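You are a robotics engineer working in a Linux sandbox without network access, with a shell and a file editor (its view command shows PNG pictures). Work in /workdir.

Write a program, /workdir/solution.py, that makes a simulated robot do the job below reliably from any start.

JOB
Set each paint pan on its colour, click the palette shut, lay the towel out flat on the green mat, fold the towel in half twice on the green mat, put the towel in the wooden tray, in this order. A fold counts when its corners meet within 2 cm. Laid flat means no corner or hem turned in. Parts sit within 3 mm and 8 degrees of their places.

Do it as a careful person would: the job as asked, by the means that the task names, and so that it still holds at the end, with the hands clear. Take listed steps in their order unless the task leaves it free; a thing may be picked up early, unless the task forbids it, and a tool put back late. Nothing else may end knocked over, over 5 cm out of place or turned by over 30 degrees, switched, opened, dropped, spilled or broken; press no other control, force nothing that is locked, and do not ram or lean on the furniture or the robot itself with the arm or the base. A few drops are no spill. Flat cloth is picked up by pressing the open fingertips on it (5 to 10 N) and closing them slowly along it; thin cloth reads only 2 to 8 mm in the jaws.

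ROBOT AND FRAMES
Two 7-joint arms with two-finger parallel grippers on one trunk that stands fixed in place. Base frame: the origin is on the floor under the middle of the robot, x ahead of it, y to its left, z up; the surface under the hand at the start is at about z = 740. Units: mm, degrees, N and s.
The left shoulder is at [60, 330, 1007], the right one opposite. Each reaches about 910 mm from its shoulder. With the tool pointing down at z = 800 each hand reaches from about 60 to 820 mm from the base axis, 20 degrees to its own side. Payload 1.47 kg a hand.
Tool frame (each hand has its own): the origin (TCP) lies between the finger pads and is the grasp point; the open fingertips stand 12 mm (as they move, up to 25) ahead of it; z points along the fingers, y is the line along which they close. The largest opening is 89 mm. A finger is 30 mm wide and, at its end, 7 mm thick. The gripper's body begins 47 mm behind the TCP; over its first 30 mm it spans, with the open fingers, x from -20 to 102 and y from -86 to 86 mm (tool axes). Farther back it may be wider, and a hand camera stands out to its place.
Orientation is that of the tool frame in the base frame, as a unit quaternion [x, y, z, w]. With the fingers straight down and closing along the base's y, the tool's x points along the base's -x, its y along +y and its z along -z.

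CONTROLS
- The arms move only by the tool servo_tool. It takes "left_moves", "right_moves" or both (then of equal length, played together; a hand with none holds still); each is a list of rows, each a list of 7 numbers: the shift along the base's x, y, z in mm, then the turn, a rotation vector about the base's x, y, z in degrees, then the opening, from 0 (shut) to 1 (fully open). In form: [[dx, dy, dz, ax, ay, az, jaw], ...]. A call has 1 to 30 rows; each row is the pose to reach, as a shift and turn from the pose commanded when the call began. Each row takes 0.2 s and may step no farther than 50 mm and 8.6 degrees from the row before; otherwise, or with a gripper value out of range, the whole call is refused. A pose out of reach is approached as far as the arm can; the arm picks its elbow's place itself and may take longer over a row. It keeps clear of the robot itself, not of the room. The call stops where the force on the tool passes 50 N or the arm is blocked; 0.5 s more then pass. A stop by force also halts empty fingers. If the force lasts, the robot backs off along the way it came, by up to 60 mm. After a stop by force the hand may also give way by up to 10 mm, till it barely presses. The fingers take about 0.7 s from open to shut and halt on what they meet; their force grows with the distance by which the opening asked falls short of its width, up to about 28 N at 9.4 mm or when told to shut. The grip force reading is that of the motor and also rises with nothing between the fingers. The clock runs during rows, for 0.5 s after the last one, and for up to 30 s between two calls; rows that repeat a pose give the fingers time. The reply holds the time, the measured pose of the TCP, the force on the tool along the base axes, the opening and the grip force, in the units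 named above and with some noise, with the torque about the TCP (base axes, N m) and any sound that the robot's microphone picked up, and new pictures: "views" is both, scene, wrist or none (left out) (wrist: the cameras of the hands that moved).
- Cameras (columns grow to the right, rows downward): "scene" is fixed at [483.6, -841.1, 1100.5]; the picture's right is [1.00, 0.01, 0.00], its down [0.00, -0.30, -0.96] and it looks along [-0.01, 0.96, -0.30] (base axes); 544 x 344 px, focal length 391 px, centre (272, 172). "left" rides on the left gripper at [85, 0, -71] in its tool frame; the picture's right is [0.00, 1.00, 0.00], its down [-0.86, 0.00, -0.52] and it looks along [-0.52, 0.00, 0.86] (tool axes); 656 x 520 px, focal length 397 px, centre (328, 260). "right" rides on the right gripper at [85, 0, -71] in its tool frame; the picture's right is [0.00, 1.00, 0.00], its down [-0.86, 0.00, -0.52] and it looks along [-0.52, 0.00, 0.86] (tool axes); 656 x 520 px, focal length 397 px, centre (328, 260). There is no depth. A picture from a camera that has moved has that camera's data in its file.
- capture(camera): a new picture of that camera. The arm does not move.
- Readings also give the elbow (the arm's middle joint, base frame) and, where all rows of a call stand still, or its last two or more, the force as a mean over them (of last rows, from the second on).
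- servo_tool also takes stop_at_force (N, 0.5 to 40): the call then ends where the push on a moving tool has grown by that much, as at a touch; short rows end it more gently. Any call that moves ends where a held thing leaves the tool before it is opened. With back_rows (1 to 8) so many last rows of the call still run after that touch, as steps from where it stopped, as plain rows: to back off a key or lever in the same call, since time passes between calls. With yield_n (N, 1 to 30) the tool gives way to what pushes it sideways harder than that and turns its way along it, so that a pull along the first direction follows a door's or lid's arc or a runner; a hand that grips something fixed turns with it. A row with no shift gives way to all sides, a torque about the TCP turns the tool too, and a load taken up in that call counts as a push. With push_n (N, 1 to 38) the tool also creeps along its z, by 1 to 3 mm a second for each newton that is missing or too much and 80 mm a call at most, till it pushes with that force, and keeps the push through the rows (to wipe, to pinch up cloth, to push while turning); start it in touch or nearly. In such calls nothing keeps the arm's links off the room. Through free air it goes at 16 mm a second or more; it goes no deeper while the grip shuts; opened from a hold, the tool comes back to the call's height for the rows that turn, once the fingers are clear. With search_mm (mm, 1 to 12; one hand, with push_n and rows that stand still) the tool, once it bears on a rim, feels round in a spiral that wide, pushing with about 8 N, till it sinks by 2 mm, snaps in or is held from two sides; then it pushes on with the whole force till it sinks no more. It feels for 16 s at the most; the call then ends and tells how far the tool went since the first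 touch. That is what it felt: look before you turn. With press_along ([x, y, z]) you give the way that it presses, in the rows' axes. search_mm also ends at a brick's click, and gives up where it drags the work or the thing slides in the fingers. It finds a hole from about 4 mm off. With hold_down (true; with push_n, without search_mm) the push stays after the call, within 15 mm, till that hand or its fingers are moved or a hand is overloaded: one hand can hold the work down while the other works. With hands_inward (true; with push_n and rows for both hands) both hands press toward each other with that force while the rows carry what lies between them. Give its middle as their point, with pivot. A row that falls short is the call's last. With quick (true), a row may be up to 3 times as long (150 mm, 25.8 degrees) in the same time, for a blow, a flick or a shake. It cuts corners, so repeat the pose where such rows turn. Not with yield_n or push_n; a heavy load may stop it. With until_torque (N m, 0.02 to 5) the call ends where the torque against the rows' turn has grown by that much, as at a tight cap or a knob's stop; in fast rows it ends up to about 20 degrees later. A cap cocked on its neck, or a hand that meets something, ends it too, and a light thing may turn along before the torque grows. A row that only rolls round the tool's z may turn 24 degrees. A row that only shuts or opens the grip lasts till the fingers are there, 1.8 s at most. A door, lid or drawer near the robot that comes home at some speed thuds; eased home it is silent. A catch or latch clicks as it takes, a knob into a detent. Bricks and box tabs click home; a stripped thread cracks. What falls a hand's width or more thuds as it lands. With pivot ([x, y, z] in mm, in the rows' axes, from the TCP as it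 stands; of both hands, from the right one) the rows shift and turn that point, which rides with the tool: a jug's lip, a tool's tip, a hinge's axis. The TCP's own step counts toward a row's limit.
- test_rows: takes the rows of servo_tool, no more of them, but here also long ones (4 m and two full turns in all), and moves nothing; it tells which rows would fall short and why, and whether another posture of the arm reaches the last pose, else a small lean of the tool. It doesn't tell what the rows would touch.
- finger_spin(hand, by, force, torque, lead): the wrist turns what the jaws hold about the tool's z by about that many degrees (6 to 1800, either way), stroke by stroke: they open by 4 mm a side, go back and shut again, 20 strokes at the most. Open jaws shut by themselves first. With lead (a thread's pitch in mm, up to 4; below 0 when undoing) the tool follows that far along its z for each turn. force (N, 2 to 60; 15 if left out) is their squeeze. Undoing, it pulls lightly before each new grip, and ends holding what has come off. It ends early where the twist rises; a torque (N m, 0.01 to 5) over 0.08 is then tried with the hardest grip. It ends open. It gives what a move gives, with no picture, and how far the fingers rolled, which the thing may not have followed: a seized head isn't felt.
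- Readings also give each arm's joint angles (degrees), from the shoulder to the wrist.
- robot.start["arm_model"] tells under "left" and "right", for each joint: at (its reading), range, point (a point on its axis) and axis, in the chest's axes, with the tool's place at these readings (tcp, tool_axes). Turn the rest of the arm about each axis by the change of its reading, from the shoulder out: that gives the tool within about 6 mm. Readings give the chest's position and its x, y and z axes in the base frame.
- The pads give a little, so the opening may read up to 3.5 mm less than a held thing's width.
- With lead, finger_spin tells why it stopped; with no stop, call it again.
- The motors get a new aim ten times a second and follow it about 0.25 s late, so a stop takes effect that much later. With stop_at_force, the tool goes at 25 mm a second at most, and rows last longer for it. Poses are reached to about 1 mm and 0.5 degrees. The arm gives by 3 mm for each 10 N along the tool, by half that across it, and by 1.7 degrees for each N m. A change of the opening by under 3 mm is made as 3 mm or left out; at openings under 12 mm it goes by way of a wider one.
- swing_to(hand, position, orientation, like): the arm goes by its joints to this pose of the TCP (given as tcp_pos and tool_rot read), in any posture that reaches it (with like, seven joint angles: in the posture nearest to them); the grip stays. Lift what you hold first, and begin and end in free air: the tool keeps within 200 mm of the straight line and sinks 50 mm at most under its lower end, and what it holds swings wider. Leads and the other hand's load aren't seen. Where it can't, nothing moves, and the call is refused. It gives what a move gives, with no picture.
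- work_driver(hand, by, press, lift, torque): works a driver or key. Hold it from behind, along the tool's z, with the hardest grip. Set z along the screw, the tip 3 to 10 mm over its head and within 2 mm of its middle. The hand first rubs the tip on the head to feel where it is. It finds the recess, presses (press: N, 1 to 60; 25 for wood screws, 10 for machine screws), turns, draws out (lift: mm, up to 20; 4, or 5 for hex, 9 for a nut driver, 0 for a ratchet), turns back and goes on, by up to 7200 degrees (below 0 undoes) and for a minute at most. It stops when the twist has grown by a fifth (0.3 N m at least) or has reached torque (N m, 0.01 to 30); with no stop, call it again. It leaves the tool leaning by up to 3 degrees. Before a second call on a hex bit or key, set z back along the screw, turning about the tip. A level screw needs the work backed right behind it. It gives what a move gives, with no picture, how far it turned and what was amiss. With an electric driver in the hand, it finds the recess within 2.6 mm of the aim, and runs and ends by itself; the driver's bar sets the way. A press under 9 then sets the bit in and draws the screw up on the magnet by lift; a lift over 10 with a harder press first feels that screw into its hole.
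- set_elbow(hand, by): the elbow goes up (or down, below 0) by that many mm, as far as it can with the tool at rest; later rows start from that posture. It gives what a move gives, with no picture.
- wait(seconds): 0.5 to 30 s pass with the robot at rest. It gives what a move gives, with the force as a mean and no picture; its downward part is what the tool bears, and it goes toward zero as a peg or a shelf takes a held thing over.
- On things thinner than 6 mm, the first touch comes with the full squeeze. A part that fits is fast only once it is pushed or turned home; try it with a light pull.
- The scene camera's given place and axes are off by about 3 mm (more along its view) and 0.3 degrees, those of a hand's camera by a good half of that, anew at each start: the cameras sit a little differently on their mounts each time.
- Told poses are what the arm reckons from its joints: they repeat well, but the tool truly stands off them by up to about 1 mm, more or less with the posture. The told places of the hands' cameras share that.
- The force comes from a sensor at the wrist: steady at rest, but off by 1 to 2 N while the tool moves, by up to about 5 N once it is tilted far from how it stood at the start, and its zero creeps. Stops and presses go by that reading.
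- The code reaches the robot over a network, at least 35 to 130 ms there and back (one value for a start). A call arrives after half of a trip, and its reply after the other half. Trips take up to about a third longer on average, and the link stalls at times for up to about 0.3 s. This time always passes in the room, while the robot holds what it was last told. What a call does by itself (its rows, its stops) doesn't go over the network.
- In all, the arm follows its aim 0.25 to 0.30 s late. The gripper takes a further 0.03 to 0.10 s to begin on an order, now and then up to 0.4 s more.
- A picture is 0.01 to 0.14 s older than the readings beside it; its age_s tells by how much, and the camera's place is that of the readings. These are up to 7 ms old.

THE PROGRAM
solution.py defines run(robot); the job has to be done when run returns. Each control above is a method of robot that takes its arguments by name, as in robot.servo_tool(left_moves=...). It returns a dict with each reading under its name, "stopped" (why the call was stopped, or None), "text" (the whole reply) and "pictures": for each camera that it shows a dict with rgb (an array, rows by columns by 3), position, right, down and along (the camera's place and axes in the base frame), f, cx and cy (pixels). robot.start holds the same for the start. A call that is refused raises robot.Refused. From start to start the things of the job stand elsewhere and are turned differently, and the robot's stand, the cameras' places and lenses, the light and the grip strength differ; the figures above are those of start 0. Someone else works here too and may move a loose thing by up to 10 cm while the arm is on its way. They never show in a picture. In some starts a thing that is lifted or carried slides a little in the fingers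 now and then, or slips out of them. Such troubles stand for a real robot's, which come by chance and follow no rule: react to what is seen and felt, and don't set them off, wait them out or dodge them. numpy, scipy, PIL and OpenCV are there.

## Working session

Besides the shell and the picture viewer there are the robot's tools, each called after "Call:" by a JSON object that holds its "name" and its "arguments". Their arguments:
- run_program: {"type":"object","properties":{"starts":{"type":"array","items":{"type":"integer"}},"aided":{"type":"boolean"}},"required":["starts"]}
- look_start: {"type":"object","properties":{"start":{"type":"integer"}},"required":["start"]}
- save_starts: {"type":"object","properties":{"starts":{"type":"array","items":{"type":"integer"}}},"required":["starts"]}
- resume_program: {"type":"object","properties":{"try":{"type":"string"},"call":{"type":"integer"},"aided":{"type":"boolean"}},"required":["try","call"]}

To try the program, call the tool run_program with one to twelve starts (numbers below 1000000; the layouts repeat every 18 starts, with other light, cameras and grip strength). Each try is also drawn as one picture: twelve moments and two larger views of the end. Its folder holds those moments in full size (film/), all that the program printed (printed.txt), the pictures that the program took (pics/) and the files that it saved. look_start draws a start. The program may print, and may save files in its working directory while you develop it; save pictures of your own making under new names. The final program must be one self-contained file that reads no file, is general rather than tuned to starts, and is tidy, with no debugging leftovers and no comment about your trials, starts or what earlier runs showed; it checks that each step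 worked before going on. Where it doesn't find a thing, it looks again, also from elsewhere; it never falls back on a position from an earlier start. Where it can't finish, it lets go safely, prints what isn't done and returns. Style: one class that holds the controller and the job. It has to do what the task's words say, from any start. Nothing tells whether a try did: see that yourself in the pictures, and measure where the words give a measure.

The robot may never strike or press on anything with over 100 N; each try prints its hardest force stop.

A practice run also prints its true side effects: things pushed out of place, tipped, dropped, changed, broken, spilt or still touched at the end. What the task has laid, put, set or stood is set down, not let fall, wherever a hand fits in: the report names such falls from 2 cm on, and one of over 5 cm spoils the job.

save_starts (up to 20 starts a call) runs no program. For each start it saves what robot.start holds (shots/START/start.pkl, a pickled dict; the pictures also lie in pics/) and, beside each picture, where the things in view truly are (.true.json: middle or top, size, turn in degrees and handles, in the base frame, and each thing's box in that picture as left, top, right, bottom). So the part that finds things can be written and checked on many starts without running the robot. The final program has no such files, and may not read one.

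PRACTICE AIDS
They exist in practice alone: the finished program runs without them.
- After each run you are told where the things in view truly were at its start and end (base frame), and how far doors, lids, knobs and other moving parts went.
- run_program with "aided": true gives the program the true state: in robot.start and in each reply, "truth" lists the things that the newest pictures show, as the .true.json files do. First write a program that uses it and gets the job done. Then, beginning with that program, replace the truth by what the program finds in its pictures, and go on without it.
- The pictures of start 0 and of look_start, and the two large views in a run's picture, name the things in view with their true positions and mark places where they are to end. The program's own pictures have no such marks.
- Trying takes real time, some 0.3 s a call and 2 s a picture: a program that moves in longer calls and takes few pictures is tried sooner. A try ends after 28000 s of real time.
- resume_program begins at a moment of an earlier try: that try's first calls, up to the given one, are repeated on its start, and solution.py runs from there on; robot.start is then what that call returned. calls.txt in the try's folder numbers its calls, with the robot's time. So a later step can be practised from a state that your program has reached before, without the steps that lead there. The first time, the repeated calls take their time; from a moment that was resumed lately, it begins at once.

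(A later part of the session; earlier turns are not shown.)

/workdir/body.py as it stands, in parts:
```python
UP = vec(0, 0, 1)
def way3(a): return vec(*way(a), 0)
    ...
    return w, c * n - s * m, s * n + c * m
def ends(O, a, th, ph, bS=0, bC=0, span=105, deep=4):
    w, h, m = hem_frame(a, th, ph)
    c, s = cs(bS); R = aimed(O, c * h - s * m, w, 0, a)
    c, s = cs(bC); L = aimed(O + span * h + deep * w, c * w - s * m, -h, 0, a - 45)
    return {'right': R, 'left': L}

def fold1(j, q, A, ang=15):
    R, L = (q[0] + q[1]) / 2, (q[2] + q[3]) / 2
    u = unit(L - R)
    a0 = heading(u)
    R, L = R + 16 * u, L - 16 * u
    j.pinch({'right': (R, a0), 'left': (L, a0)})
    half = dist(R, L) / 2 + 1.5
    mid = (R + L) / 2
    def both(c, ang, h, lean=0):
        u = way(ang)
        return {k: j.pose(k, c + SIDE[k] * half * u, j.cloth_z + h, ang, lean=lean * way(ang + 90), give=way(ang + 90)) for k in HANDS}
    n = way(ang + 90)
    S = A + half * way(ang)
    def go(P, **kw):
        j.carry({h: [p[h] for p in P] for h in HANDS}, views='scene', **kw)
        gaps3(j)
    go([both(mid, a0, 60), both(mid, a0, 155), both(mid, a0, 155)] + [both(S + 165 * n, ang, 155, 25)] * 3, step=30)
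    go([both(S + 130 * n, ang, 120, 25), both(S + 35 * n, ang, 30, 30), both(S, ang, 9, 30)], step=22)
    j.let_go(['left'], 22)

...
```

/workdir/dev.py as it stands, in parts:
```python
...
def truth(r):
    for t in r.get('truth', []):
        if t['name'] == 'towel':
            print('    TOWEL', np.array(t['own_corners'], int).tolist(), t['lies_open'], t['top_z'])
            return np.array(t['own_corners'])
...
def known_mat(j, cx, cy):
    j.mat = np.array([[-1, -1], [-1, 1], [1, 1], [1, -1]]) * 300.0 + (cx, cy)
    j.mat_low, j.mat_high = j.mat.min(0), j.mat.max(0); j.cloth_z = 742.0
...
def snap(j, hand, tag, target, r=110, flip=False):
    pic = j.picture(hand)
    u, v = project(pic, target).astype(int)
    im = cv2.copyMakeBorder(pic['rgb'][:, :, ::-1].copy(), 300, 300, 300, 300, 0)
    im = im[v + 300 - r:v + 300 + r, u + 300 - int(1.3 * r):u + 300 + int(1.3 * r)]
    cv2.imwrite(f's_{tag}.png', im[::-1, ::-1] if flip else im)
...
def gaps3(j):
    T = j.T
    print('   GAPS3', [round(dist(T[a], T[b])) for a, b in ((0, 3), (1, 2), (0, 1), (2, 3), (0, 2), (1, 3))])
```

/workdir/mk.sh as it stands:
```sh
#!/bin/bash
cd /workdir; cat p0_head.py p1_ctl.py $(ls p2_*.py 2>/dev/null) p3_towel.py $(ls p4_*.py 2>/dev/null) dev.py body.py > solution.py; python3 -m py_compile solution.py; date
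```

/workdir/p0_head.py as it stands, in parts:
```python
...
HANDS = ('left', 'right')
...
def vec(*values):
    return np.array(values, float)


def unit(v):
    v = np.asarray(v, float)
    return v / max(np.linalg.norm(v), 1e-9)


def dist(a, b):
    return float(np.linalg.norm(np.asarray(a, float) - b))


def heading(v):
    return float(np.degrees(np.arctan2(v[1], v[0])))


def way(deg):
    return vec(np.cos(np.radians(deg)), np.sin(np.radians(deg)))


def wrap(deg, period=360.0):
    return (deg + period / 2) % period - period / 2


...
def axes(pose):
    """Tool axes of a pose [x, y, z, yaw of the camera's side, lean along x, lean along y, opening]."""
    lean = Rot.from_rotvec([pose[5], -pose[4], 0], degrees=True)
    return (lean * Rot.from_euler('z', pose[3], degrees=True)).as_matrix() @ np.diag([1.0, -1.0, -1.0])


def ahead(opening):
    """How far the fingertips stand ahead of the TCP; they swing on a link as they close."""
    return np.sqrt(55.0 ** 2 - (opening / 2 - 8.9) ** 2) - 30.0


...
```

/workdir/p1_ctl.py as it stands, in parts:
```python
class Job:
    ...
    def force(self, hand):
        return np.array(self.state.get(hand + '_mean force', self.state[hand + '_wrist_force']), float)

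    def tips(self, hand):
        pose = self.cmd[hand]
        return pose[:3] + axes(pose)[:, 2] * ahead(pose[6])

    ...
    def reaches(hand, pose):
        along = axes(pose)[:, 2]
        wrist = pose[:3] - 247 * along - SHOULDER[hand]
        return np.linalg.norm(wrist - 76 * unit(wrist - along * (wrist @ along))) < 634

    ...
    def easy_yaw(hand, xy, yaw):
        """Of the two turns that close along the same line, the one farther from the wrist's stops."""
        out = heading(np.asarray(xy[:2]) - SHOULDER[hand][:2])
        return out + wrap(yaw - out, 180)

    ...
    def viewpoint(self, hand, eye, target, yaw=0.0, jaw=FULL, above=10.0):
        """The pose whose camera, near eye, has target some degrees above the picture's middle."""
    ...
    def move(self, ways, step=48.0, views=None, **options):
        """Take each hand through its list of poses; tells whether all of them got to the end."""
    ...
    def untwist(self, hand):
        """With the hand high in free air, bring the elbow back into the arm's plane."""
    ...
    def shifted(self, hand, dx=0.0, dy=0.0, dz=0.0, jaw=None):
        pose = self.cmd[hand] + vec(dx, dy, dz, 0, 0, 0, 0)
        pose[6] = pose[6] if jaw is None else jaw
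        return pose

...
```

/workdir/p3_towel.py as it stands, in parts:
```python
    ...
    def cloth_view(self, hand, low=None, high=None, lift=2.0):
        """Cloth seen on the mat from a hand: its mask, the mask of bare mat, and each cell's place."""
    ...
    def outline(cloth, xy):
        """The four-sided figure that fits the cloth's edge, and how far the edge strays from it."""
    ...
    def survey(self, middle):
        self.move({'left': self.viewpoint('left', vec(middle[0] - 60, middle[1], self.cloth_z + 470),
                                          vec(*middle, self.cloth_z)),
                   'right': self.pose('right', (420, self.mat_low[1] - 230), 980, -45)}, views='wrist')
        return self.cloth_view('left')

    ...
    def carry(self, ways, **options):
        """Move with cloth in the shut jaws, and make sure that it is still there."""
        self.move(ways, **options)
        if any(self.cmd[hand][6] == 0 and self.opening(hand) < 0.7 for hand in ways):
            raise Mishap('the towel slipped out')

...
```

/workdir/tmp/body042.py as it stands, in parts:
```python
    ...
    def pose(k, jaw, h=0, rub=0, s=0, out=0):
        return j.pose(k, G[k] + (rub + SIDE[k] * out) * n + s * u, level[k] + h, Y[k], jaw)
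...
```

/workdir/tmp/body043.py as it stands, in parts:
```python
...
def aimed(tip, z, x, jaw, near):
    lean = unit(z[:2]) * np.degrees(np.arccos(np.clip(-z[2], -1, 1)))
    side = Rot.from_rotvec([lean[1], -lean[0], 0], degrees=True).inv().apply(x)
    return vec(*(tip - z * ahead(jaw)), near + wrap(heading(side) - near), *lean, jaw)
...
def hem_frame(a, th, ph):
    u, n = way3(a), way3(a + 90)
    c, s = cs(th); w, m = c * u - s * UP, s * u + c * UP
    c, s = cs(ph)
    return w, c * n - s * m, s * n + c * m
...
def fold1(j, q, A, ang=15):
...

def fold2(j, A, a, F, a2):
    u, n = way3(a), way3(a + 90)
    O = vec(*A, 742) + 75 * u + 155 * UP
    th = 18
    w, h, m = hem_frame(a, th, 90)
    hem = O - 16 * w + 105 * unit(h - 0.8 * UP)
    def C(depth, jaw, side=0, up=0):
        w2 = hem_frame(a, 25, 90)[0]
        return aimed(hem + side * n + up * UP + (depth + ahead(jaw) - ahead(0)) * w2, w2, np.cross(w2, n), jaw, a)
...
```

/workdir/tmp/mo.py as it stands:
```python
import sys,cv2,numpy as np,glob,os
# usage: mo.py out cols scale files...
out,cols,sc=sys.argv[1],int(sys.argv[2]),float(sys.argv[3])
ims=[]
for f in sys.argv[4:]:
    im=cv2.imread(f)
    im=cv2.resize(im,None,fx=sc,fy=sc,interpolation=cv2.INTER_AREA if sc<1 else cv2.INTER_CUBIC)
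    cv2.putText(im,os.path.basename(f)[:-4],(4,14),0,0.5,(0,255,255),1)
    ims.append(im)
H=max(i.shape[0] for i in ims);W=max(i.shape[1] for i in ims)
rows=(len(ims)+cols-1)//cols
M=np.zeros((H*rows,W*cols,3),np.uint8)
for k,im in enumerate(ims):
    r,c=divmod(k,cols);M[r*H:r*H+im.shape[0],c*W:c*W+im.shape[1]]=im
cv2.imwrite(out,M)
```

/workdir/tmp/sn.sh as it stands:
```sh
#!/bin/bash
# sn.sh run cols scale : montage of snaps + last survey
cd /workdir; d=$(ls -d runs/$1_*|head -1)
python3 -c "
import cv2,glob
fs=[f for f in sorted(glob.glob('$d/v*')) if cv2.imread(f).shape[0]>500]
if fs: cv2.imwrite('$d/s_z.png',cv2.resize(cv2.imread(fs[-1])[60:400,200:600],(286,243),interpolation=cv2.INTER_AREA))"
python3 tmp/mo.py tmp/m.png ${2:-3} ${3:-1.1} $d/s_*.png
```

```bash
cd /workdir && python3 - <<'E'
s=open('body.py').read()
i=s.index('def fold1')
head=s[:i].replace('span=105, deep=4','span=95, deep=13')
open('tmp/head_fold.py','w').write(head)
open('body.py','w').write(head+'''
def zlay(j, A, a, F, a2):
    u, n = way3(a), way3(a + 90)
    O = vec(*A, 742) + 75 * u + 155 * UP
    F = vec(*F, 742); u2 = way3(a2)
    def go(P, tag, **kw):
        j.carry({k: [p[k] for p in P] for k in HANDS}, views='both', **kw); gaps3(j)
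        print('B', [((c - F) @ np.array([u2, way3(a2 + 90), UP]).T).round() for c in j.T])
        snap(j, 'left', tag, j.tips('left'), 200)
    P = [ends(O + (15 * t) * u - 25 * t * UP, a, 22 + 20 * t, 90 * (1 - t), bS=40 * t, span=88 + 7 * t) for t in np.linspace(0.1, 1, 10)]
    top = O + 130 * u + 260 * UP
    P += [ends(O + (15 + 115 * t) * u + (-25 + 285 * t) * UP, a, 42 + 18 * t, 0, bS=40 - 10 * t) for t in np.linspace(0.2, 1, 5)]
    start = F - 36 * u2 + 415 * UP
    P += [ends(top + t * (start - top), a + t * (a2 - a), 60, 0, bS=30) for t in np.linspace(0.2, 1, 5)]
    go(P + P[-1:] * 4, 'e', step=30)
    Z = lambda s, z, th, b=30: ends(F + s * u2 + z * UP, a2, th, 0, bS=b, bC=max(0, 42 - th))
    go([Z(-36, 388, 60), Z(-10, 368, 60), Z(190, 175, 75), Z(200, 162, 75)], 'f', step=24)
    go([Z(150, 160, 70), Z(70, 125, 55, 30), Z(15, 60, 30, 35), Z(0, 15, 0, 45)], 'g', step=20)
    ways = {}
    for k in HANDS:
        o = j.shifted(k, jaw=13); back = -vec(*unit(o[4:6]), 0, 0, 0, 0, 0); up = vec(0, 0, 1, 0, 0, 0, 0)
        ways[k] = [o, o, o + 35 * back + 8 * up, o + 60 * back + 90 * up]
    j.move(ways, step=[20, 20, 15, 40])

def run(robot):
    j = Job(robot)
    known_mat(j, 490, 305); j.ncall = 58
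    j.T = truth(robot.start)
    j.cmd['left'][3] = 15.3; j.cmd['right'][3] = 15.1
    zlay(j, vec(365, 135), 15, (470, 115), -15)
    j.survey((560, 160)); gaps3(j)
''')
E
./mk.sh
```

```text
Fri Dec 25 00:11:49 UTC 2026
```

Call:
{"name": "resume_program", "arguments": {"try": "043_start0", "call": 58, "aided": true}}

```text
start 0: the program ran to its end; ended at 168 s after 6 calls; force stops 0; side effects: none; picture: runs/044_start0/film.png
truly, at the start (base frame, mm): pocket palette middle [465.0, -110.0, 745.0], turned -90.0 degrees; paint pan middle [521.0, -86.0, 747.0], turned -2.0 degrees; paint pan middle [461.0, -230.0, 747.0], turned 122.0 degrees; paint pan middle [640.0, -126.0, 747.0], turned -105.0 degrees; paint pan middle [531.0, -196.0, 747.0], turned -78.0 degrees; paint pan middle [614.0, -45.0, 747.0], turned 100.0 degrees; paint pan middle [585.0, -139.0, 747.0], turned -96.0 degrees; paint pan middle [679.0, -187.0, 747.0], turned -143.0 degrees; palette lid middle [585.0, -259.0, 750.0], turned -178.0 degrees; towel middle [754.0, -119.0, 758.0], its own corners [[761.0, -69.0, 754.0], [821.0, -216.0, 741.0], [757.0, -147.0, 772.0], [662.0, -9.0, 741.0]], 26% lying open; green mat top [490.0, 305.0, 742.0], turned 90.0 degrees; cloth tray top [318.0, -150.0, 745.0], turned -90.0 degrees; wooden tray middle [318.0, -150.0, 752.0], turned -90.0 degrees
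truly, at the end (base frame, mm): pocket palette middle [465.0, -110.0, 745.0], turned -90.0 degrees; paint pan middle [521.0, -86.0, 747.0], turned -2.0 degrees; paint pan middle [461.0, -230.0, 747.0], turned 122.0 degrees; paint pan middle [640.0, -126.0, 747.0], turned -105.0 degrees; paint pan middle [531.0, -196.0, 747.0], turned -78.0 degrees; paint pan middle [614.0, -45.0, 747.0], turned 100.0 degrees; paint pan middle [585.0, -139.0, 747.0], turned -96.0 degrees; paint pan middle [679.0, -187.0, 747.0], turned -143.0 degrees; palette lid middle [585.0, -259.0, 750.0], turned -178.0 degrees; towel middle [544.0, 154.0, 756.0], its own corners [[511.0, 240.0, 743.0], [482.0, 251.0, 743.0], [489.0, 249.0, 746.0], [511.0, 222.0, 744.0]], 23% lying open; green mat top [490.0, 305.0, 742.0], turned 90.0 degrees; cloth tray top [318.0, -150.0, 745.0], turned -90.0 degrees; wooden tray middle [318.0, -150.0, 752.0], turned -90.0 degrees
    TOWEL [[676, 359, 746], [388, 133, 758], [384, 146, 758], [673, 359, 747]] 0.35 900.0
[59 servo t=151.9 +6.9 real 38] l 493.2 264.3 1068.2 -76 34.9 8.9 2.4 F[0.9,-7.3,-2.9] g28 q[56,-37,-33,-26] r 532 162.7 1056.3 -14.8 -48 52 2.4 F[-1.7,6.5,2.4] g28 q[21,67,21,52] right hand out of reach, approached as far as the arm can: row 30 (row 30: the arm is stretched; short by 19.0 mm and 1.0 degrees)
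   GAPS3 [3, 14, 366, 359, 362, 364]
B [array([136., 289.,   4.]), array([-84.,  -4.,  16.]), array([-91.,   8.,  16.]), array([133., 288.,   5.])]
[60 servo t=157.2 +5.3 real 27] l 683.2 152.1 916.1 -105.1 14.2 -4 2.4 F[-2.1,-7.2,-1.3] g28 q[153,-39,-125,-65] r 670.1 40.7 907.2 -62.1 -20.9 79.8 2.4 F[1.4,7.1,1.4] g28 q[5,64,12,46]
    TOWEL [[511, 232, 746], [671, 191, 915], [699, 193, 917], [515, 219, 749]] 0.26 927.0
   GAPS3 [14, 28, 236, 251, 257, 230]
B [array([  9., 124.,   4.]), array([174., 125., 173.]), array([201., 135., 175.]), array([ 17., 112.,   7.])]
[61 servo t=161.5 +4.3 real 26] l 485.9 206.6 773.6 -104.7 45.8 -12.5 2.4 F[-2.3,-8.7,-3.2] g28 q[131,-23,-121,56] r 468.9 101.1 775.7 -15.2 12 43.9 2.4 F[1.7,8.7,2.1] g28 q[28,32,18,-49]
    TOWEL [[511, 239, 744], [487, 251, 770], [499, 248, 777], [513, 222, 745]] 0.21 793.0
   GAPS3 [17, 14, 37, 44, 36, 46]
B [array([  8., 130.,   2.]), array([-19., 136.,  28.]), array([ -6., 136.,  35.]), array([ 14., 114.,   3.])]
[62 servo t=164.8 +3.3 real 10] l 432.8 226.8 865.1 -104.2 46.4 -12.1 12.4 F[-1.0,-0.3,-1.3] g0 q[58,-22,-52,42] r 451.7 36.6 861.1 -15.4 11.9 43 12.4 F[-0.1,0.2,0.0] g0 q[22,11,18,-29]
[63 servo t=168.3 +3.5 real 5] l 459.5 162.8 1112 0.7 28.1 0.1 88.8 F[-0.4,0.0,-0.7] g0 q[42,-28,-10,41] r 420.9 -228.9 1002.6 -45.2 0.3 -0.5 12.4 F[-0.5,0.1,-0.2] g0 q[1,-20,12,57]
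    TOWEL [[511, 240, 743], [482, 251, 743], [489, 249, 746], [511, 222, 744]] 0.23 792.0
   GAPS3 [18, 8, 31, 35, 24, 41]
```

```bash
cd /workdir && d=runs/044_start0; ls $d $d/pics; python3 - <<'E'
import cv2,glob
d='/workdir/runs/044_start0'
for f in sorted(glob.glob(d+'/pics/*scene.png')):
    im=cv2.imread(f)[40:260,180:400]
    cv2.imwrite(d+'/s_sc'+f.split('/')[-1][:3]+'.png',cv2.resize(im,None,fx=2,fy=2))
E
tmp/sn.sh 044 3 0.8
```

```text
runs/044_start0:
calls.txt
film
film.png
pics
printed.txt
s_e.png
s_f.png
s_g.png
solution.py
v01_63.png

runs/044_start0/pics:
082_left.json
082_left.png
082_scene.json
082_scene.png
084_left.json
084_left.png
085_left.json
085_left.png
085_right.json
085_right.png
085_scene.json
085_scene.png
086_left.json
086_left.png
086_right.json
086_right.png
086_scene.json
086_scene.png
088_left.json
088_left.png
088_right.json
088_right.png
```

View /workdir/tmp/m.png

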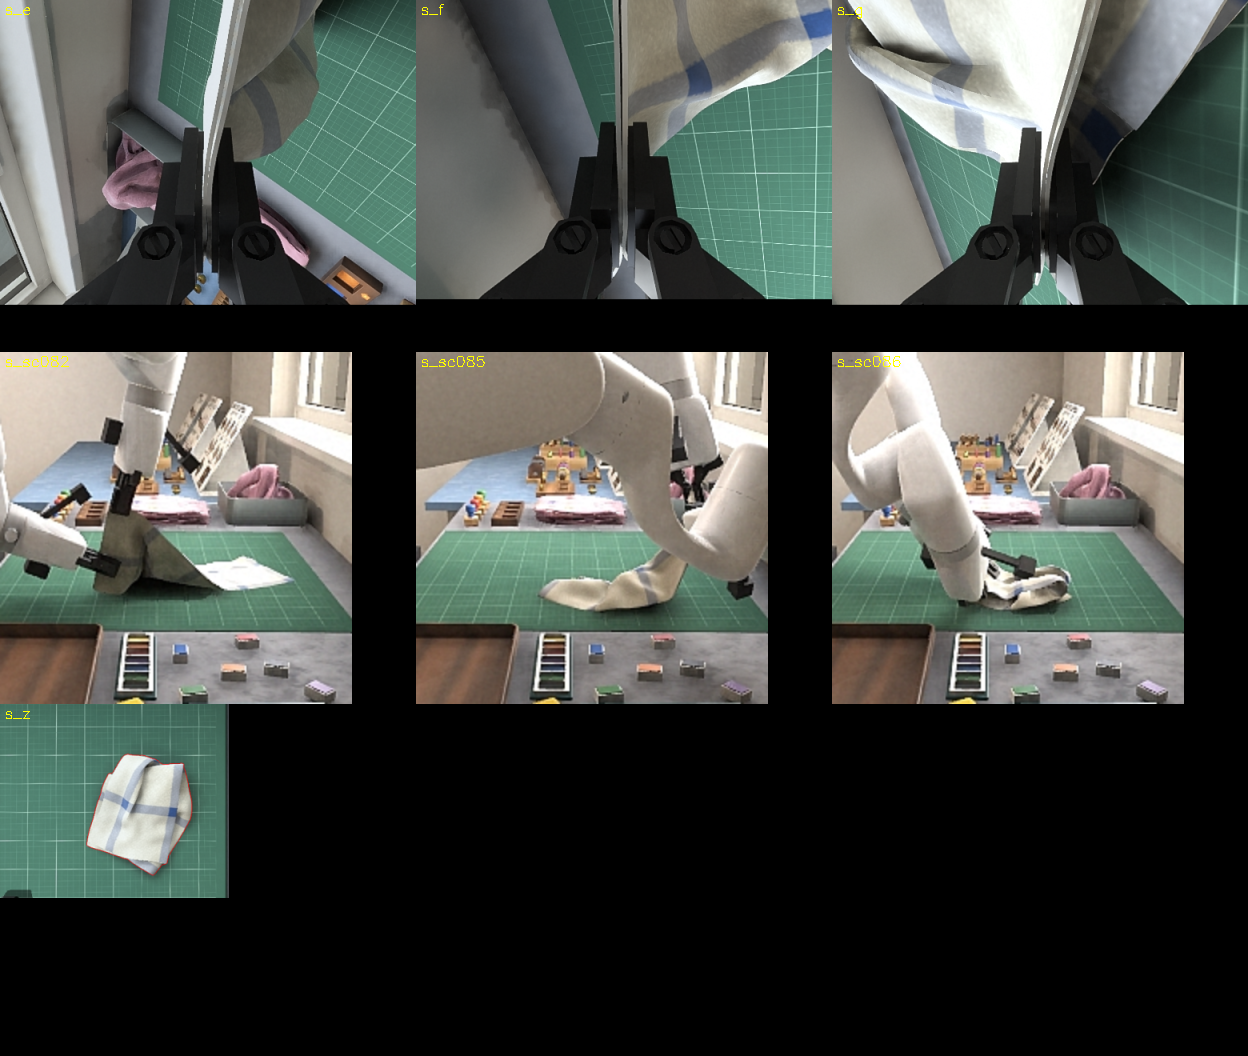

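```bash
cd /workdir && python3 - <<'E'
s=open('body.py').read()
a=s.index("    P = [ends(O + (15"); b=s.index("    ways = {}")
s=s[:a]+'''    P = [ends(O + (15 * t) * u - 15 * t * UP, a, 22 + 25 * t, 90 * (1 - t), bS=15 * t, span=86 + 5 * t) for t in np.linspace(0.1, 1, 10)]
    go(P, 'd', step=30)
    start = F - 36 * u2 + 415 * UP
    O1 = O + 15 * u - 15 * UP
    P = [ends(O1 + t * (start - O1) + 60 * np.sin(np.pi * t) * u, a + t * (a2 - a), 47 + 33 * t, 0, bS=15 * (1 - t), span=91) for t in np.linspace(0.1, 1, 10)]
    print([[j.reaches(k, p[k]) for k in HANDS] for p in P])
    go(P + P[-1:] * 6, 'e', step=40)
    Z = lambda s, z, th, b=0: ends(F + s * u2 + z * UP, a2, th, 0, bS=b, bC=max(0, 42 - th), span=91)
    go([Z(-36, 388, 80), Z(-10, 368, 80), Z(190, 175, 80), Z(200, 162, 80)], 'f', step=24)
    go([Z(150, 160, 70), Z(70, 125, 55, 15), Z(15, 60, 30, 35), Z(0, 15, 0, 45)], 'g', step=20)
'''+s[b:]
s=s.replace("(470, 115), -15","(460, 115), -5")
open('body.py','w').write(s)
E
./mk.sh
cat > tmp/sc.sh <<'E'
#!/bin/bash
# sc.sh run cols scale [x0 x1 y0 y1]: scene crops + snaps
cd /workdir; d=$(ls -d runs/$1_*|head -1)
python3 - <<P
import cv2,glob
d='$d'
for f in sorted(glob.glob(d+'/pics/*scene.png'))[1:]:
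    im=cv2.imread(f)[${6:-10}:${7:-240},${4:-200}:${5:-400}]
    cv2.imwrite(d+'/s_sc'+f.split('/')[-1][:3]+'.png',cv2.resize(im,None,fx=1.7,fy=1.7))
P
tmp/sn.sh $1 $2 $3
E
chmod +x tmp/sc.sh
```

```text
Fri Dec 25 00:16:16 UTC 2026
```

Call:
{"name": "resume_program", "arguments": {"try": "043_start0", "call": 58, "aided": true}}

```text
start 0: the program ran to its end; ended at 170 s after 6 calls; force stops 0; side effects: none; picture: runs/045_start0/film.png
truly, at the start (base frame, mm): pocket palette middle [465.0, -110.0, 745.0], turned -90.0 degrees; paint pan middle [521.0, -86.0, 747.0], turned -2.0 degrees; paint pan middle [461.0, -230.0, 747.0], turned 122.0 degrees; paint pan middle [640.0, -126.0, 747.0], turned -105.0 degrees; paint pan middle [531.0, -196.0, 747.0], turned -78.0 degrees; paint pan middle [614.0, -45.0, 747.0], turned 100.0 degrees; paint pan middle [585.0, -139.0, 747.0], turned -96.0 degrees; paint pan middle [679.0, -187.0, 747.0], turned -143.0 degrees; palette lid middle [585.0, -259.0, 750.0], turned -178.0 degrees; towel middle [754.0, -119.0, 758.0], its own corners [[761.0, -69.0, 754.0], [821.0, -216.0, 741.0], [757.0, -147.0, 772.0], [662.0, -9.0, 741.0]], 26% lying open; green mat top [490.0, 305.0, 742.0], turned 90.0 degrees; cloth tray top [318.0, -150.0, 745.0], turned -90.0 degrees; wooden tray middle [318.0, -150.0, 752.0], turned -90.0 degrees
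truly, at the end (base frame, mm): pocket palette middle [465.0, -110.0, 745.0], turned -90.0 degrees; paint pan middle [521.0, -86.0, 747.0], turned -2.0 degrees; paint pan middle [461.0, -230.0, 747.0], turned 122.0 degrees; paint pan middle [640.0, -126.0, 747.0], turned -105.0 degrees; paint pan middle [531.0, -196.0, 747.0], turned -78.0 degrees; paint pan middle [614.0, -45.0, 747.0], turned 100.0 degrees; paint pan middle [585.0, -139.0, 747.0], turned -96.0 degrees; paint pan middle [679.0, -187.0, 747.0], turned -143.0 degrees; palette lid middle [585.0, -259.0, 750.0], turned -178.0 degrees; towel middle [518.0, 172.0, 753.0], its own corners [[469.0, 234.0, 743.0], [454.0, 248.0, 754.0], [457.0, 247.0, 755.0], [484.0, 208.0, 744.0]], 23% lying open; green mat top [490.0, 305.0, 742.0], turned 90.0 degrees; cloth tray top [318.0, -150.0, 745.0], turned -90.0 degrees; wooden tray middle [318.0, -150.0, 752.0], turned -90.0 degrees
    TOWEL [[676, 359, 746], [388, 133, 758], [384, 146, 758], [673, 359, 747]] 0.35 900.0
[59 servo t=149.8 +4.8 real 30] l 420.6 242.8 890 -75.1 41.7 11 2.4 F[-0.2,-4.4,-1.4] g28 q[50,-30,-31,18] r 461.3 137.8 887.8 -22.1 -34.5 72.2 2.4 F[-1.3,3.7,0.5] g28 q[10,42,22,0]
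    TOWEL [[676, 356, 747], [394, 270, 876], [413, 287, 893], [673, 356, 748]] 0.38 900.0
   GAPS3 [3, 31, 322, 306, 309, 319]
B [array([194., 259.,   5.]), array([-79., 149., 134.]), array([-62., 167., 151.]), array([191., 259.,   6.])]
[[np.True_, np.True_], [np.True_, np.True_], [np.True_, np.True_], [np.True_, np.True_], [np.True_, np.True_], [np.True_, np.True_], [np.True_, np.True_], [np.True_, np.True_], [np.True_, np.True_], [np.True_, np.True_]]
[60 servo t=154.7 +4.9 real 26] l 428.7 206.8 1167.5 -95.6 9.9 -1.2 2.4 F[-0.2,-3.8,-0.8] g28 q[75,-31,-36,-56] r 421.4 94.6 1157.1 -85.4 8.3 89.5 2.4 F[-0.1,3.5,0.5] g28 q[2,-12,28,46]
    TOWEL [[470, 209, 787], [411, 246, 1167], [438, 251, 1167], [470, 206, 793]] 0.08 1180.0
   GAPS3 [7, 27, 386, 378, 384, 381]
B [array([ 2., 95., 45.]), array([-60., 126., 425.]), array([-34., 134., 425.]), array([ 2., 92., 51.])]
[61 servo t=158.8 +4.1 real 21] l 665.1 186.5 916 -95.5 10.2 -1.3 2.4 F[-0.8,-2.1,-0.8] g28 q[55,35,-52,-102] r 657.2 74 904.4 -85.2 8.1 89.5 2.4 F[0.1,2.2,0.1] g28 q[4,51,18,29]
    TOWEL [[470, 232, 743], [651, 228, 915], [674, 230, 916], [485, 207, 747]] 0.28 929.0
   GAPS3 [29, 23, 250, 255, 267, 237]
B [array([ -0., 117.,   1.]), array([180., 129., 173.]), array([203., 133., 174.]), array([17., 94.,  5.])]
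[62 servo t=162.9 +4.1 real 25] l 462 203.6 773.9 -95.4 47.7 -4.5 2.4 F[-1.6,-5.3,-2.6] g28 q[64,35,-36,-60] r 458.7 100.1 776.4 -5 4.1 45.7 2.4 F[0.5,4.9,1.8] g28 q[25,31,18,-43]
    TOWEL [[469, 233, 743], [458, 249, 769], [469, 247, 776], [484, 208, 744]] 0.22 783.0
   GAPS3 [29, 13, 32, 53, 36, 55]
B [array([ -1., 118.,   1.]), array([-14., 133.,  27.]), array([ -3., 132.,  34.]), array([16., 95.,  2.])]
[63 servo t=166.8 +3.9 real 14] l 402.3 210.7 862.5 -95.4 47.8 -4.2 12.4 F[-0.7,-0.1,-1.1] g0 q[97,-4,-52,-100] r 452.7 37.9 864.2 -4.8 4 45.2 12.4 F[-0.2,0.1,0.0] g0 q[20,12,15,-29]
[64 servo t=170.3 +3.5 real 5] l 458.1 159.3 1109.2 -0.4 28.2 0.1 88.4 F[-0.5,-0.3,-0.5] g0 q[124,-5,-84,-135] r 419.7 -226.2 1005 -45.3 0.3 0.4 12.4 F[0.0,0.3,0.3] g0 q[3,-20,10,57]
    TOWEL [[469, 234, 743], [454, 248, 754], [457, 247, 755], [484, 208, 744]] 0.23 776.0
   GAPS3 [30, 3, 23, 49, 21, 51]
```

```bash
cd /workdir && rm -f runs/045_start0/s_[defg].png; tmp/sc.sh 045 3 0.9
```

```text
(no output)
```

View /workdir/tmp/m.png

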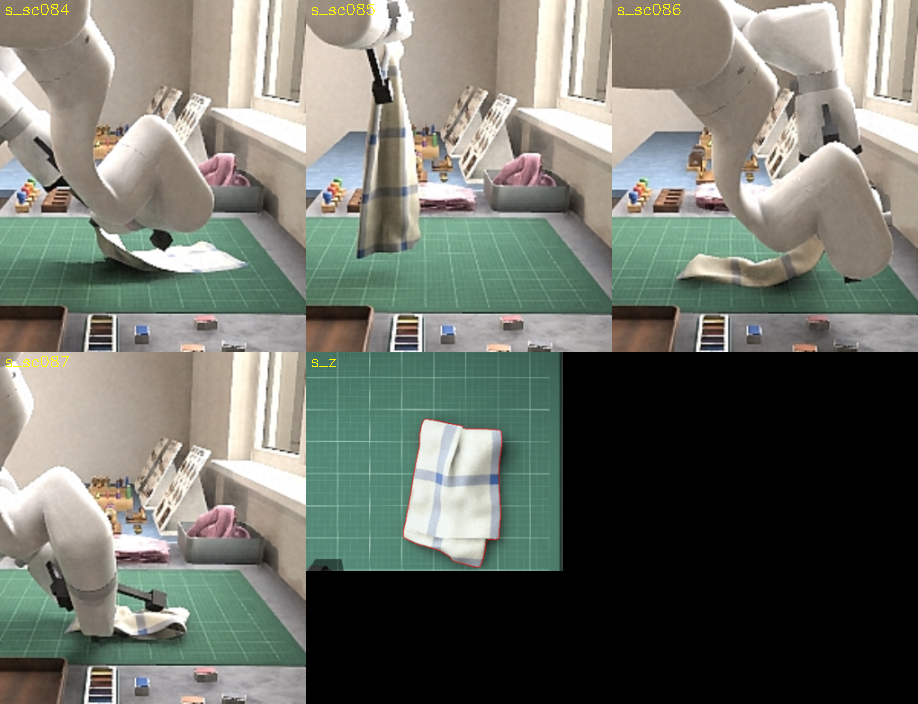

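```bash
cd /workdir && cp body.py tmp/body045.py && python3 - <<'E'
s=open('tmp/body043.py').read()
i=s.index('def fold2')
open('tmp/head_fold.py','w').write(s[:i]+'''
def handover(j, A, a, H=90, ph=45, th=20, at=58):
    u, n = way3(a), way3(a + 90)
    O = vec(*A, 742) + 22 * u + H * UP
    w, h, m = hem_frame(a, th, ph)
    hem = O - 16 * w + at * h
    w2, h2, m2 = hem_frame(a, 32, ph)
    def C(depth, jaw, up=0):
        return aimed(hem + up * UP + (depth + ahead(jaw) - ahead(0)) * w2, w2, -h2, jaw, a - 90)
    S = aimed(O, h, w, 0, a)
    j.move({'left': [j.pose('left', A + 250 * way(a + 90) + 120 * way(a), 930, a - 45, 50), j.pose('left', A + 170 * way(a + 90), 880, a - 60, 50), C(-55, 50, 15)],
            'right': [S]})
    j.move({'left': [C(-45, 50)] * 3}, views='both'); gaps3(j)
    print('hem', hem.round(), [((c - O) @ np.array([w, h, m]).T).round() for c in j.T])
    snap(j, 'left', 'a', hem, 200)
    j.move({'left': [C(20, 50), C(20, 50), C(20, 25), C(20, 0), C(20, 0)]}, step=25, views='wrist')
    snap(j, 'left', 'c', hem, 200)
    inleft(j)
    o = j.shifted('right', jaw=16); b = vec(*-h, 0, 0, 0, 0)
    j.move({'right': [o, o + 40 * b, o + 110 * b]}, step=30, views='wrist')
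    inleft(j)
    return j.tips('left')
def inleft(j):
    Fl = axes(j.cmd['left']); print('in left', [((c - j.tips('left')) @ Fl).round() for c in j.T])
def page(j, a, G, ph=45):
    u, n = way3(a), way3(a + 90)
    base = vec(*G[:2], 742)
    def C(s, z, th, ph=0, side=0):
        w, h, m = hem_frame(a, th, ph)
        return aimed(base + s * u + side * n + z * UP, w, -h, 0, a - 90)
    def go(P, tag, **kw):
        j.carry({'left': P}, views='both', **kw); gaps3(j); inleft(j)
        print('B', [((c - base) @ np.array([u, n, UP]).T).round() for c in j.T])
        snap(j, 'left', tag, j.tips('left'), 200)
    side = 15
    j.move({'right': j.pose('right', (520, -120), 950, 0, 16)})
    go([C(0, 70, 38, 0, side), C(10, 130, 60, 0, side), C(45, 175, 80, 0, side), C(110, 175, 95, 0, side)], 'd', step=24)
    T = (j.T - base) @ np.array([u, n, UP]).T
    order = np.argsort(T[:, 2]); B = T[order[:2]].mean(0); top = T[order[2:]].mean(0)
    s1 = B[0] - 16; side += B[1] - top[1]
    print('aim', s1, side)
    go([C(s1 - 90, 135, 110, 0, side), C(s1 - 25, 70, 125, 0, side), C(s1, 16, 135, 0, side)], 'e', step=20)
    o = j.shifted('left', jaw=13); back = -vec(*unit(o[4:6]), 0, 0, 0, 0, 0); up = vec(0, 0, 1, 0, 0, 0, 0)
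    j.move({'left': [o, o, o + 35 * back + 8 * up, o + 50 * back + 90 * up]}, step=[20, 20, 15, 40])
''')
open('body.py','w').write(open('tmp/head_fold.py').read()+'''
def run(robot):
    j = Job(robot)
    known_mat(j, 490, 305); j.ncall = 48
    j.T = truth(robot.start)
    q, st = j.outline(*j.cloth_view('left')[::2]); print(q.round(), st)
    for h in HANDS: j.untwist(h)
    A = vec(420, 130)
    fold1(j, q, A, 45)
    G = handover(j, A, 45)
    page(j, 45, G)
    j.survey((500, 320)); gaps3(j)
''')
E
./mk.sh
```

```text
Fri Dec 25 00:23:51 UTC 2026
```

Call:
{"name": "resume_program", "arguments": {"try": "026_start0", "call": 48, "aided": true}}

```text
start 0: the program ran to its end; ended at 161 s after 15 calls; force stops 0; side effects: none; picture: runs/046_start0/film.png
truly, at the start (base frame, mm): pocket palette middle [465.0, -110.0, 745.0], turned -90.0 degrees; paint pan middle [521.0, -86.0, 747.0], turned -2.0 degrees; paint pan middle [461.0, -230.0, 747.0], turned 122.0 degrees; paint pan middle [640.0, -126.0, 747.0], turned -105.0 degrees; paint pan middle [531.0, -196.0, 747.0], turned -78.0 degrees; paint pan middle [614.0, -45.0, 747.0], turned 100.0 degrees; paint pan middle [585.0, -139.0, 747.0], turned -96.0 degrees; paint pan middle [679.0, -187.0, 747.0], turned -143.0 degrees; palette lid middle [585.0, -259.0, 750.0], turned -178.0 degrees; towel middle [754.0, -119.0, 758.0], its own corners [[761.0, -69.0, 754.0], [821.0, -216.0, 741.0], [757.0, -147.0, 772.0], [662.0, -9.0, 741.0]], 26% lying open; green mat top [490.0, 305.0, 742.0], turned 90.0 degrees; cloth tray top [318.0, -150.0, 745.0], turned -90.0 degrees; wooden tray middle [318.0, -150.0, 752.0], turned -90.0 degrees
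truly, at the end (base frame, mm): pocket palette middle [465.0, -110.0, 745.0], turned -90.0 degrees; paint pan middle [521.0, -86.0, 747.0], turned -2.0 degrees; paint pan middle [461.0, -230.0, 747.0], turned 122.0 degrees; paint pan middle [640.0, -126.0, 747.0], turned -105.0 degrees; paint pan middle [531.0, -196.0, 747.0], turned -78.0 degrees; paint pan middle [614.0, -45.0, 747.0], turned 100.0 degrees; paint pan middle [585.0, -139.0, 747.0], turned -96.0 degrees; paint pan middle [679.0, -187.0, 747.0], turned -143.0 degrees; palette lid middle [585.0, -259.0, 750.0], turned -178.0 degrees; towel middle [550.0, 341.0, 747.0], its own corners [[570.0, 447.0, 743.0], [535.0, 458.0, 747.0], [544.0, 463.0, 743.0], [563.0, 447.0, 743.0]], 28% lying open; green mat top [490.0, 305.0, 742.0], turned 90.0 degrees; cloth tray top [318.0, -150.0, 745.0], turned -90.0 degrees; wooden tray middle [318.0, -150.0, 752.0], turned -90.0 degrees
154. 799.] [array([357.,  65., 118.]), array([-10., 130.,  -7.]), array([-13., 131.,  -6.]), array([350.,  70., 120.])]
[57 servo t=142.5 +2.7 real 10] l 384.5 151.5 800.7 0.3 40.7 41.1 2.8 F[-1.6,-0.9,-0.4] g28 q[-45,-53,108,69]
    TOWEL [[590, 483, 745], [342, 179, 748], [338, 178, 749], [582, 482, 746]] 0.47 847.0
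in left [array([  46., -171.,  328.]), array([-70.,   1.,  -4.]), array([-72.,   0.,  -8.]), array([  41., -173.,  322.])]
[58 servo t=144.6 +2.1 real 11] r 510.2 108.4 906.6 36.6 -43.2 21.1 16.4 F[-0.2,0.0,0.0] g0 q[25,72,16,1] right hand out of reach, approached as far as the arm can: row 6 (row 6: the arm is stretched; short by 22.0 mm and 0.0 degrees)
    TOWEL [[590, 482, 746], [342, 179, 748], [337, 178, 750], [582, 481, 747]] 0.48 819.0
in left [array([  47., -171.,  327.]), array([-70.,   1.,  -4.]), array([-72.,  -1.,  -9.]), array([  42., -173.,  321.])]
[59 servo t=147.0 +2.4 real 11] r 519.8 -120 974.5 0 0 0.2 16.4 F[-0.3,0.1,0.2] g0 q[29,6,-4,24]
[60 servo t=150.7 +3.7 real 21] l 467.2 255.6 940.9 -45 -3.7 -3.2 2.8 F[0.3,-0.2,0.3] g28 q[-10,-6,18,-40]
    TOWEL [[569, 446, 745], [417, 244, 900], [444, 319, 922], [561, 444, 747]] 0.3 947.0
   GAPS3 [8, 83, 297, 245, 251, 290]
in left [array([ -62., -223.,  153.]), array([-27.,  40.,  21.]), array([-61., -30.,  -8.]), array([ -66., -216.,  152.])]
B [array([319.,  77.,   3.]), array([ 69.,  42., 158.]), array([141.,  76., 180.]), array([312.,  81.,   5.])]
aim 299.3702355888404 35.506096654409895
[61 servo t=154.5 +3.8 real 23] l 597.2 414.3 774.8 -44.9 -32 -31.6 2.8 F[0.6,0.6,-0.8] g28 q[-22,68,10,-61]
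    TOWEL [[569, 447, 743], [551, 387, 772], [548, 461, 747], [562, 445, 744]] 0.28 777.0
   GAPS3 [7, 78, 69, 21, 26, 65]
in left [array([-42., -25.,  -4.]), array([-13.,  35.,  15.]), array([-67., -19.,  -3.]), array([-46., -20.,   0.])]
B [array([320.,  78.,   1.]), array([264.,  48.,  30.]), array([315., 103.,   5.]), array([313.,  81.,   2.])]
[62 servo t=157.0 +2.5 real 9] l 607.7 427.1 779.4 -44.9 -32 -31.6 12.8 F[0.2,0.6,-0.5] g0 q[-20,83,11,-58] left hand out of reach, approached as far as the arm can: row 4 (row 4: the arm is stretched; short by 7.0 mm and 0.0 degrees)
[63 servo t=161.0 +4.0 real 10] l 400.3 319.9 1108.8 -0.1 28.4 -0.1 88.8 F[-0.5,-0.2,-0.8] g0 q[-25,-53,17,-17] r 420.5 -225.6 1005 -45.1 -0.3 0.2 16.4 F[0.1,0.2,0.2] g0 q[22,-19,-5,62]
    TOWEL [[570, 447, 743], [535, 458, 747], [544, 463, 743], [563, 447, 743]] 0.28 766.0
   GAPS3 [7, 11, 37, 25, 31, 30]
```

```bash
cd /workdir && tmp/sc.sh 046 4 0.8 180 400 60 240
```

```text
(no output)
```

View /workdir/tmp/m.png

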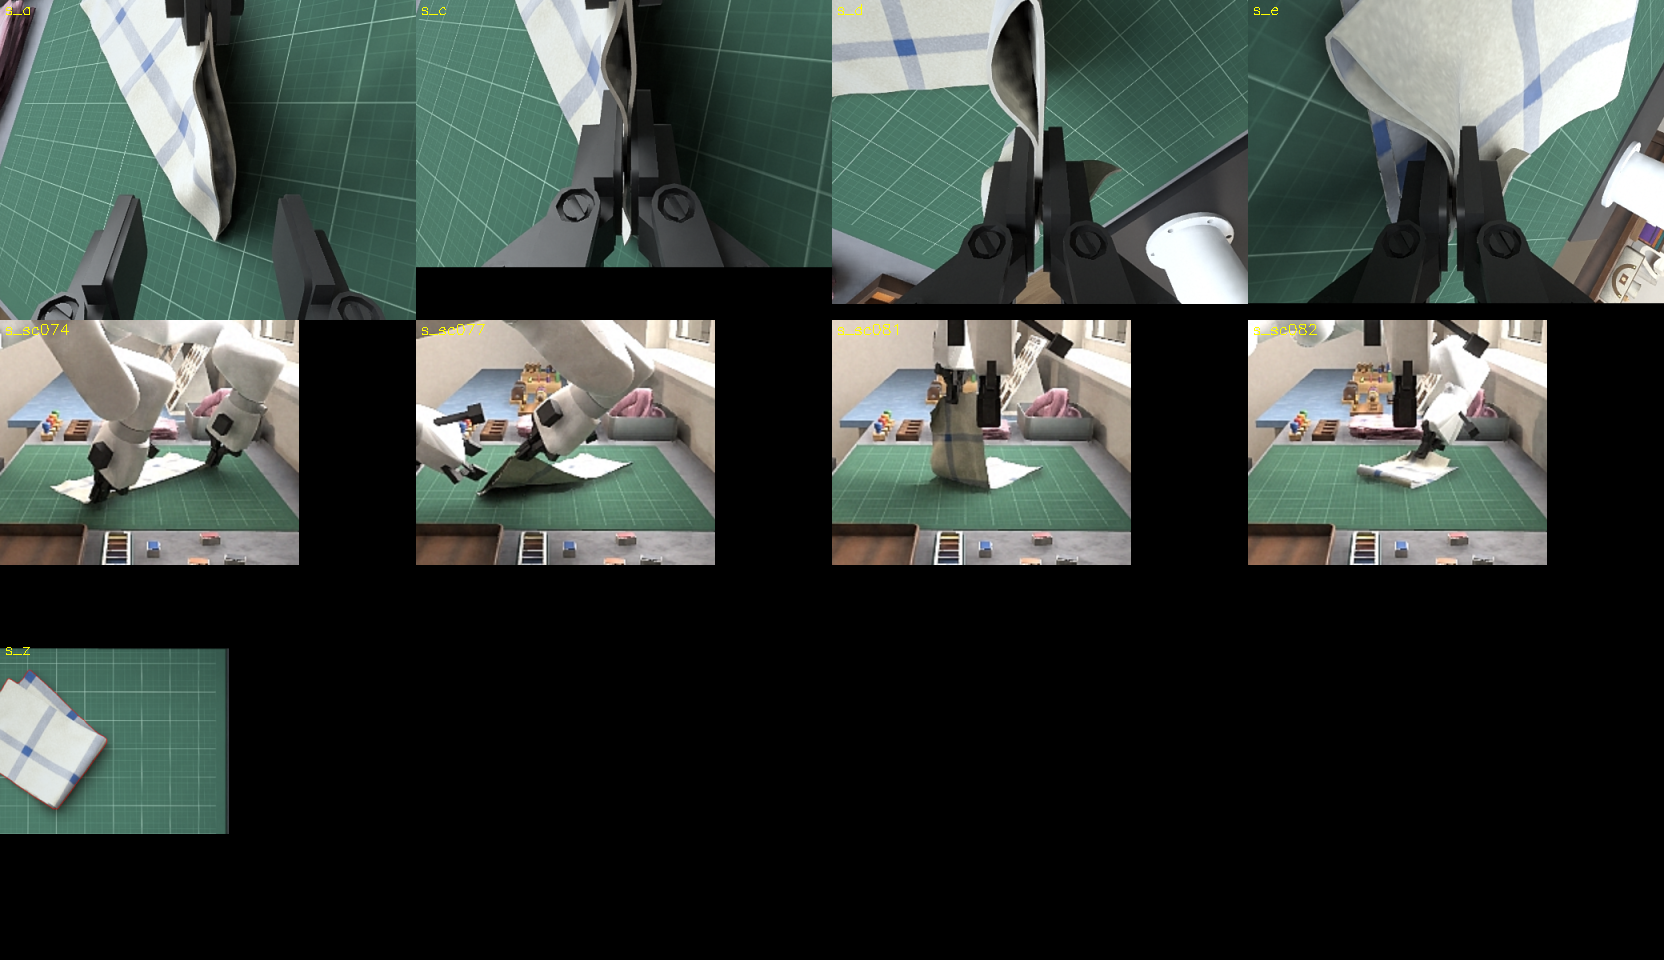

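```bash
cd /workdir && python3 - <<'E'
s=open('tmp/head_fold.py').read()
s=s.replace("H=90, ph=45, th=20, at=58","H=100, ph=45, th=20, at=78")
s=s.replace("j.move({'right': [o, o + 40 * b, o + 110 * b]}, step=30, views='wrist')","j.move({'right': [o, o + 35 * b, j.pose('right', A + (40, -110), 930, 0, 16)]}, step=[30, 30, 48], views='wrist')")
s=s.replace("    j.move({'right': j.pose('right', (520, -120), 950, 0, 16)})\n","")
s=s.replace("side = 15\n","side = 22\n")
s=s.replace("C(0, 70, 38, 0, side), C(10, 130, 60, 0, side), C(45, 175, 80, 0, side), C(110, 175, 95, 0, side)","C(0, 70, 38, 0, side), C(0, 130, 60, 0, side), C(15, 185, 80, 0, side), C(80, 178, 85, 0, side)")
s=s.replace("s1 = B[0] - 16; side += B[1] - top[1]","s1 = B[0] - 10; side = B[1] - 50")
s=s.replace("C(s1, 16, 135, 0, side)","C(s1, 15, 132, 0, side)")
s=s.replace("[o, o, o + 35 * back + 8 * up, o + 50 * back + 90 * up]","[o, o, o + 22 * back + 12 * up, j.pose('left', base[:2] + s1 * u[:2], 860, jaw=13)]")
s+='''
def packet(j, middle, a):
    cloth, bare, xy = j.survey(middle); gaps3(j)
    u, n = way(a), way(a + 90)
    p = xy[cloth]
    box = cv2.minAreaRect(p.astype(np.float32))
    a = a + wrap(box[2] - a, 90); u, n = way(a), way(a + 90)
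    s, t = p @ u, p @ n
    mid = (np.percentile(t, 2) + np.percentile(t, 98)) / 2
    s0 = s[abs(t - mid) < 15].min()
    print('packet', a, np.ptp(s), np.ptp(t), s0, mid)
    return s0 * u + mid * n, a
def transport(j, P, a, tray):
    u = way(a)
    yaw = j.easy_yaw('right', P, a + 90)
    inner = P + 27 * u
    def B(jaw, z, rub=0):
        tilt = np.degrees(np.arctan2(3, 48))
        return j.pose('right', inner - jaw / 2 * u + rub * way(a + 90), 742 + z + 3 - 3 * (jaw / 2 + 3.5) / 48, yaw, jaw, lean=-tilt * u * -1)
    j.move({'right': [B(44, 80), B(44, 25), B(44, 8)] + [B(44, 0)] * 3, 'left': j.pose('left', (450, 450), 1000, 0)}, step=[48] + [30] * 5, views='wrist')
    snap(j, 'right', 'p', j.tips('right'), 200)
    z = -np.clip(0.3 * (3 - j.force('right')[2]), -4, 2)
    j.move({'right': [B(jaw, z, 0.6 * (-1) ** k) for k, jaw in enumerate((44, 36, 28, 20, 13, 0, 0, 0))]}, views='wrist'); gaps3(j)
    snap(j, 'right', 'q', j.tips('right'), 200)
    L = 130.0
    T0, T1 = inner + L * u, vec(tray[0], tray[1] + 140)
    k = dist(T0, T1) / 2.6
    t = np.linspace(0, 1, 9)[:, None]
    c = [T0, T0 - k * u, T1 + (0, k), T1]
    tail = (1 - t) ** 3 * c[0] + 3 * (1 - t) ** 2 * t * c[1] + 3 * (1 - t) * t ** 2 * c[2] + t ** 3 * c[3]
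    tan = (1 - t) ** 2 * (c[1] - c[0]) + 2 * (1 - t) * t * (c[2] - c[1]) + t ** 2 * (c[3] - c[2])
    def G(xy, z, b, lean):
        return j.pose('right', xy, 742 + z, yaw + wrap(b - a), 0, lean=lean * way(b))
    Pp = [G(p + L * unit(d), min(60, 20 + 20 * i), heading(-d), min(40, 10 + 12 * i)) for i, (p, d) in enumerate(zip(tail, tan))]
    print(np.round(Pp).tolist())
    j.carry({'right': Pp}, step=36, views='both'); gaps3(j)
    end = vec(tray[0], tray[1] - 78)
    j.carry({'right': [G(end + (0, 50), 50, 90, 40), G(end, 22, 90, 35), G(end, 15, 90, 35)]}, step=24, views='both'); gaps3(j)
    o = j.shifted('right', jaw=16); b = vec(0, -1, 0, 0, 0, 0, 0); up = vec(0, 0, 1, 0, 0, 0, 0)
    j.move({'right': [o, o, o + 18 * b + 22 * up, o + 45 * b + 90 * up]}, step=[20, 20, 15, 40])
    j.move({'right': j.viewpoint('right', vec(tray[0] + 20, tray[1], 1080), vec(*tray, 745), above=0)}, views='wrist'); gaps3(j)
    snap(j, 'right', 'r', vec(*tray, 745), 180)
'''
open('tmp/head_fold.py','w').write(s)
open('body.py','w').write(s+'''
def run(robot):
    j = Job(robot)
    known_mat(j, 490, 305); j.ncall = 54
    j.T = truth(robot.start)
    A = vec(420, 130)
    G = handover(j, A, 45)
    page(j, 45, G)
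    P, a = packet(j, (500, 320), 45)
    transport(j, P, a, (318, -150))
''')
E
./mk.sh; grep "^\[5[3-5]" runs/046_start0/printed.txt | cut -c1-250; grep GAPS runs/046_start0/printed.txt | head -3
```

```text
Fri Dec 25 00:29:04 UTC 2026
[53 servo t=131.8 +3.1 real 14] l 685.9 379.5 773 45.3 -19.3 19.3 2.4 F[0.1,-0.1,1.3] g28 q[-6,68,21,57] r 428.6 121.5 772.8 45.1 -20.9 21.3 2.4 F[-0.2,-0.1,0.9] g28 q[30,39,13,-25]
[54 servo t=133.2 +1.4 real 5] l 685.6 378.1 841.4 45 -19.4 18.6 22.4 F[-0.5,0.2,-1.1] g0 q[-5,64,21,54]
[55 servo t=138.6 +5.4 real 22] l 338.8 105.7 855.1 0.3 40.8 41.2 50 F[-2.3,-1.0,-0.5] g0 q[-31,-49,99,68] r 451.6 137.5 848.5 36.8 -43.4 21 2.4 F[-0.5,0.0,0.0] g28 q[26,55,14,-7]
   GAPS3 [17, 29, 389, 382, 394, 377]
   GAPS3 [8, 5, 393, 389, 395, 387]
   GAPS3 [8, 3, 393, 390, 395, 387]
```

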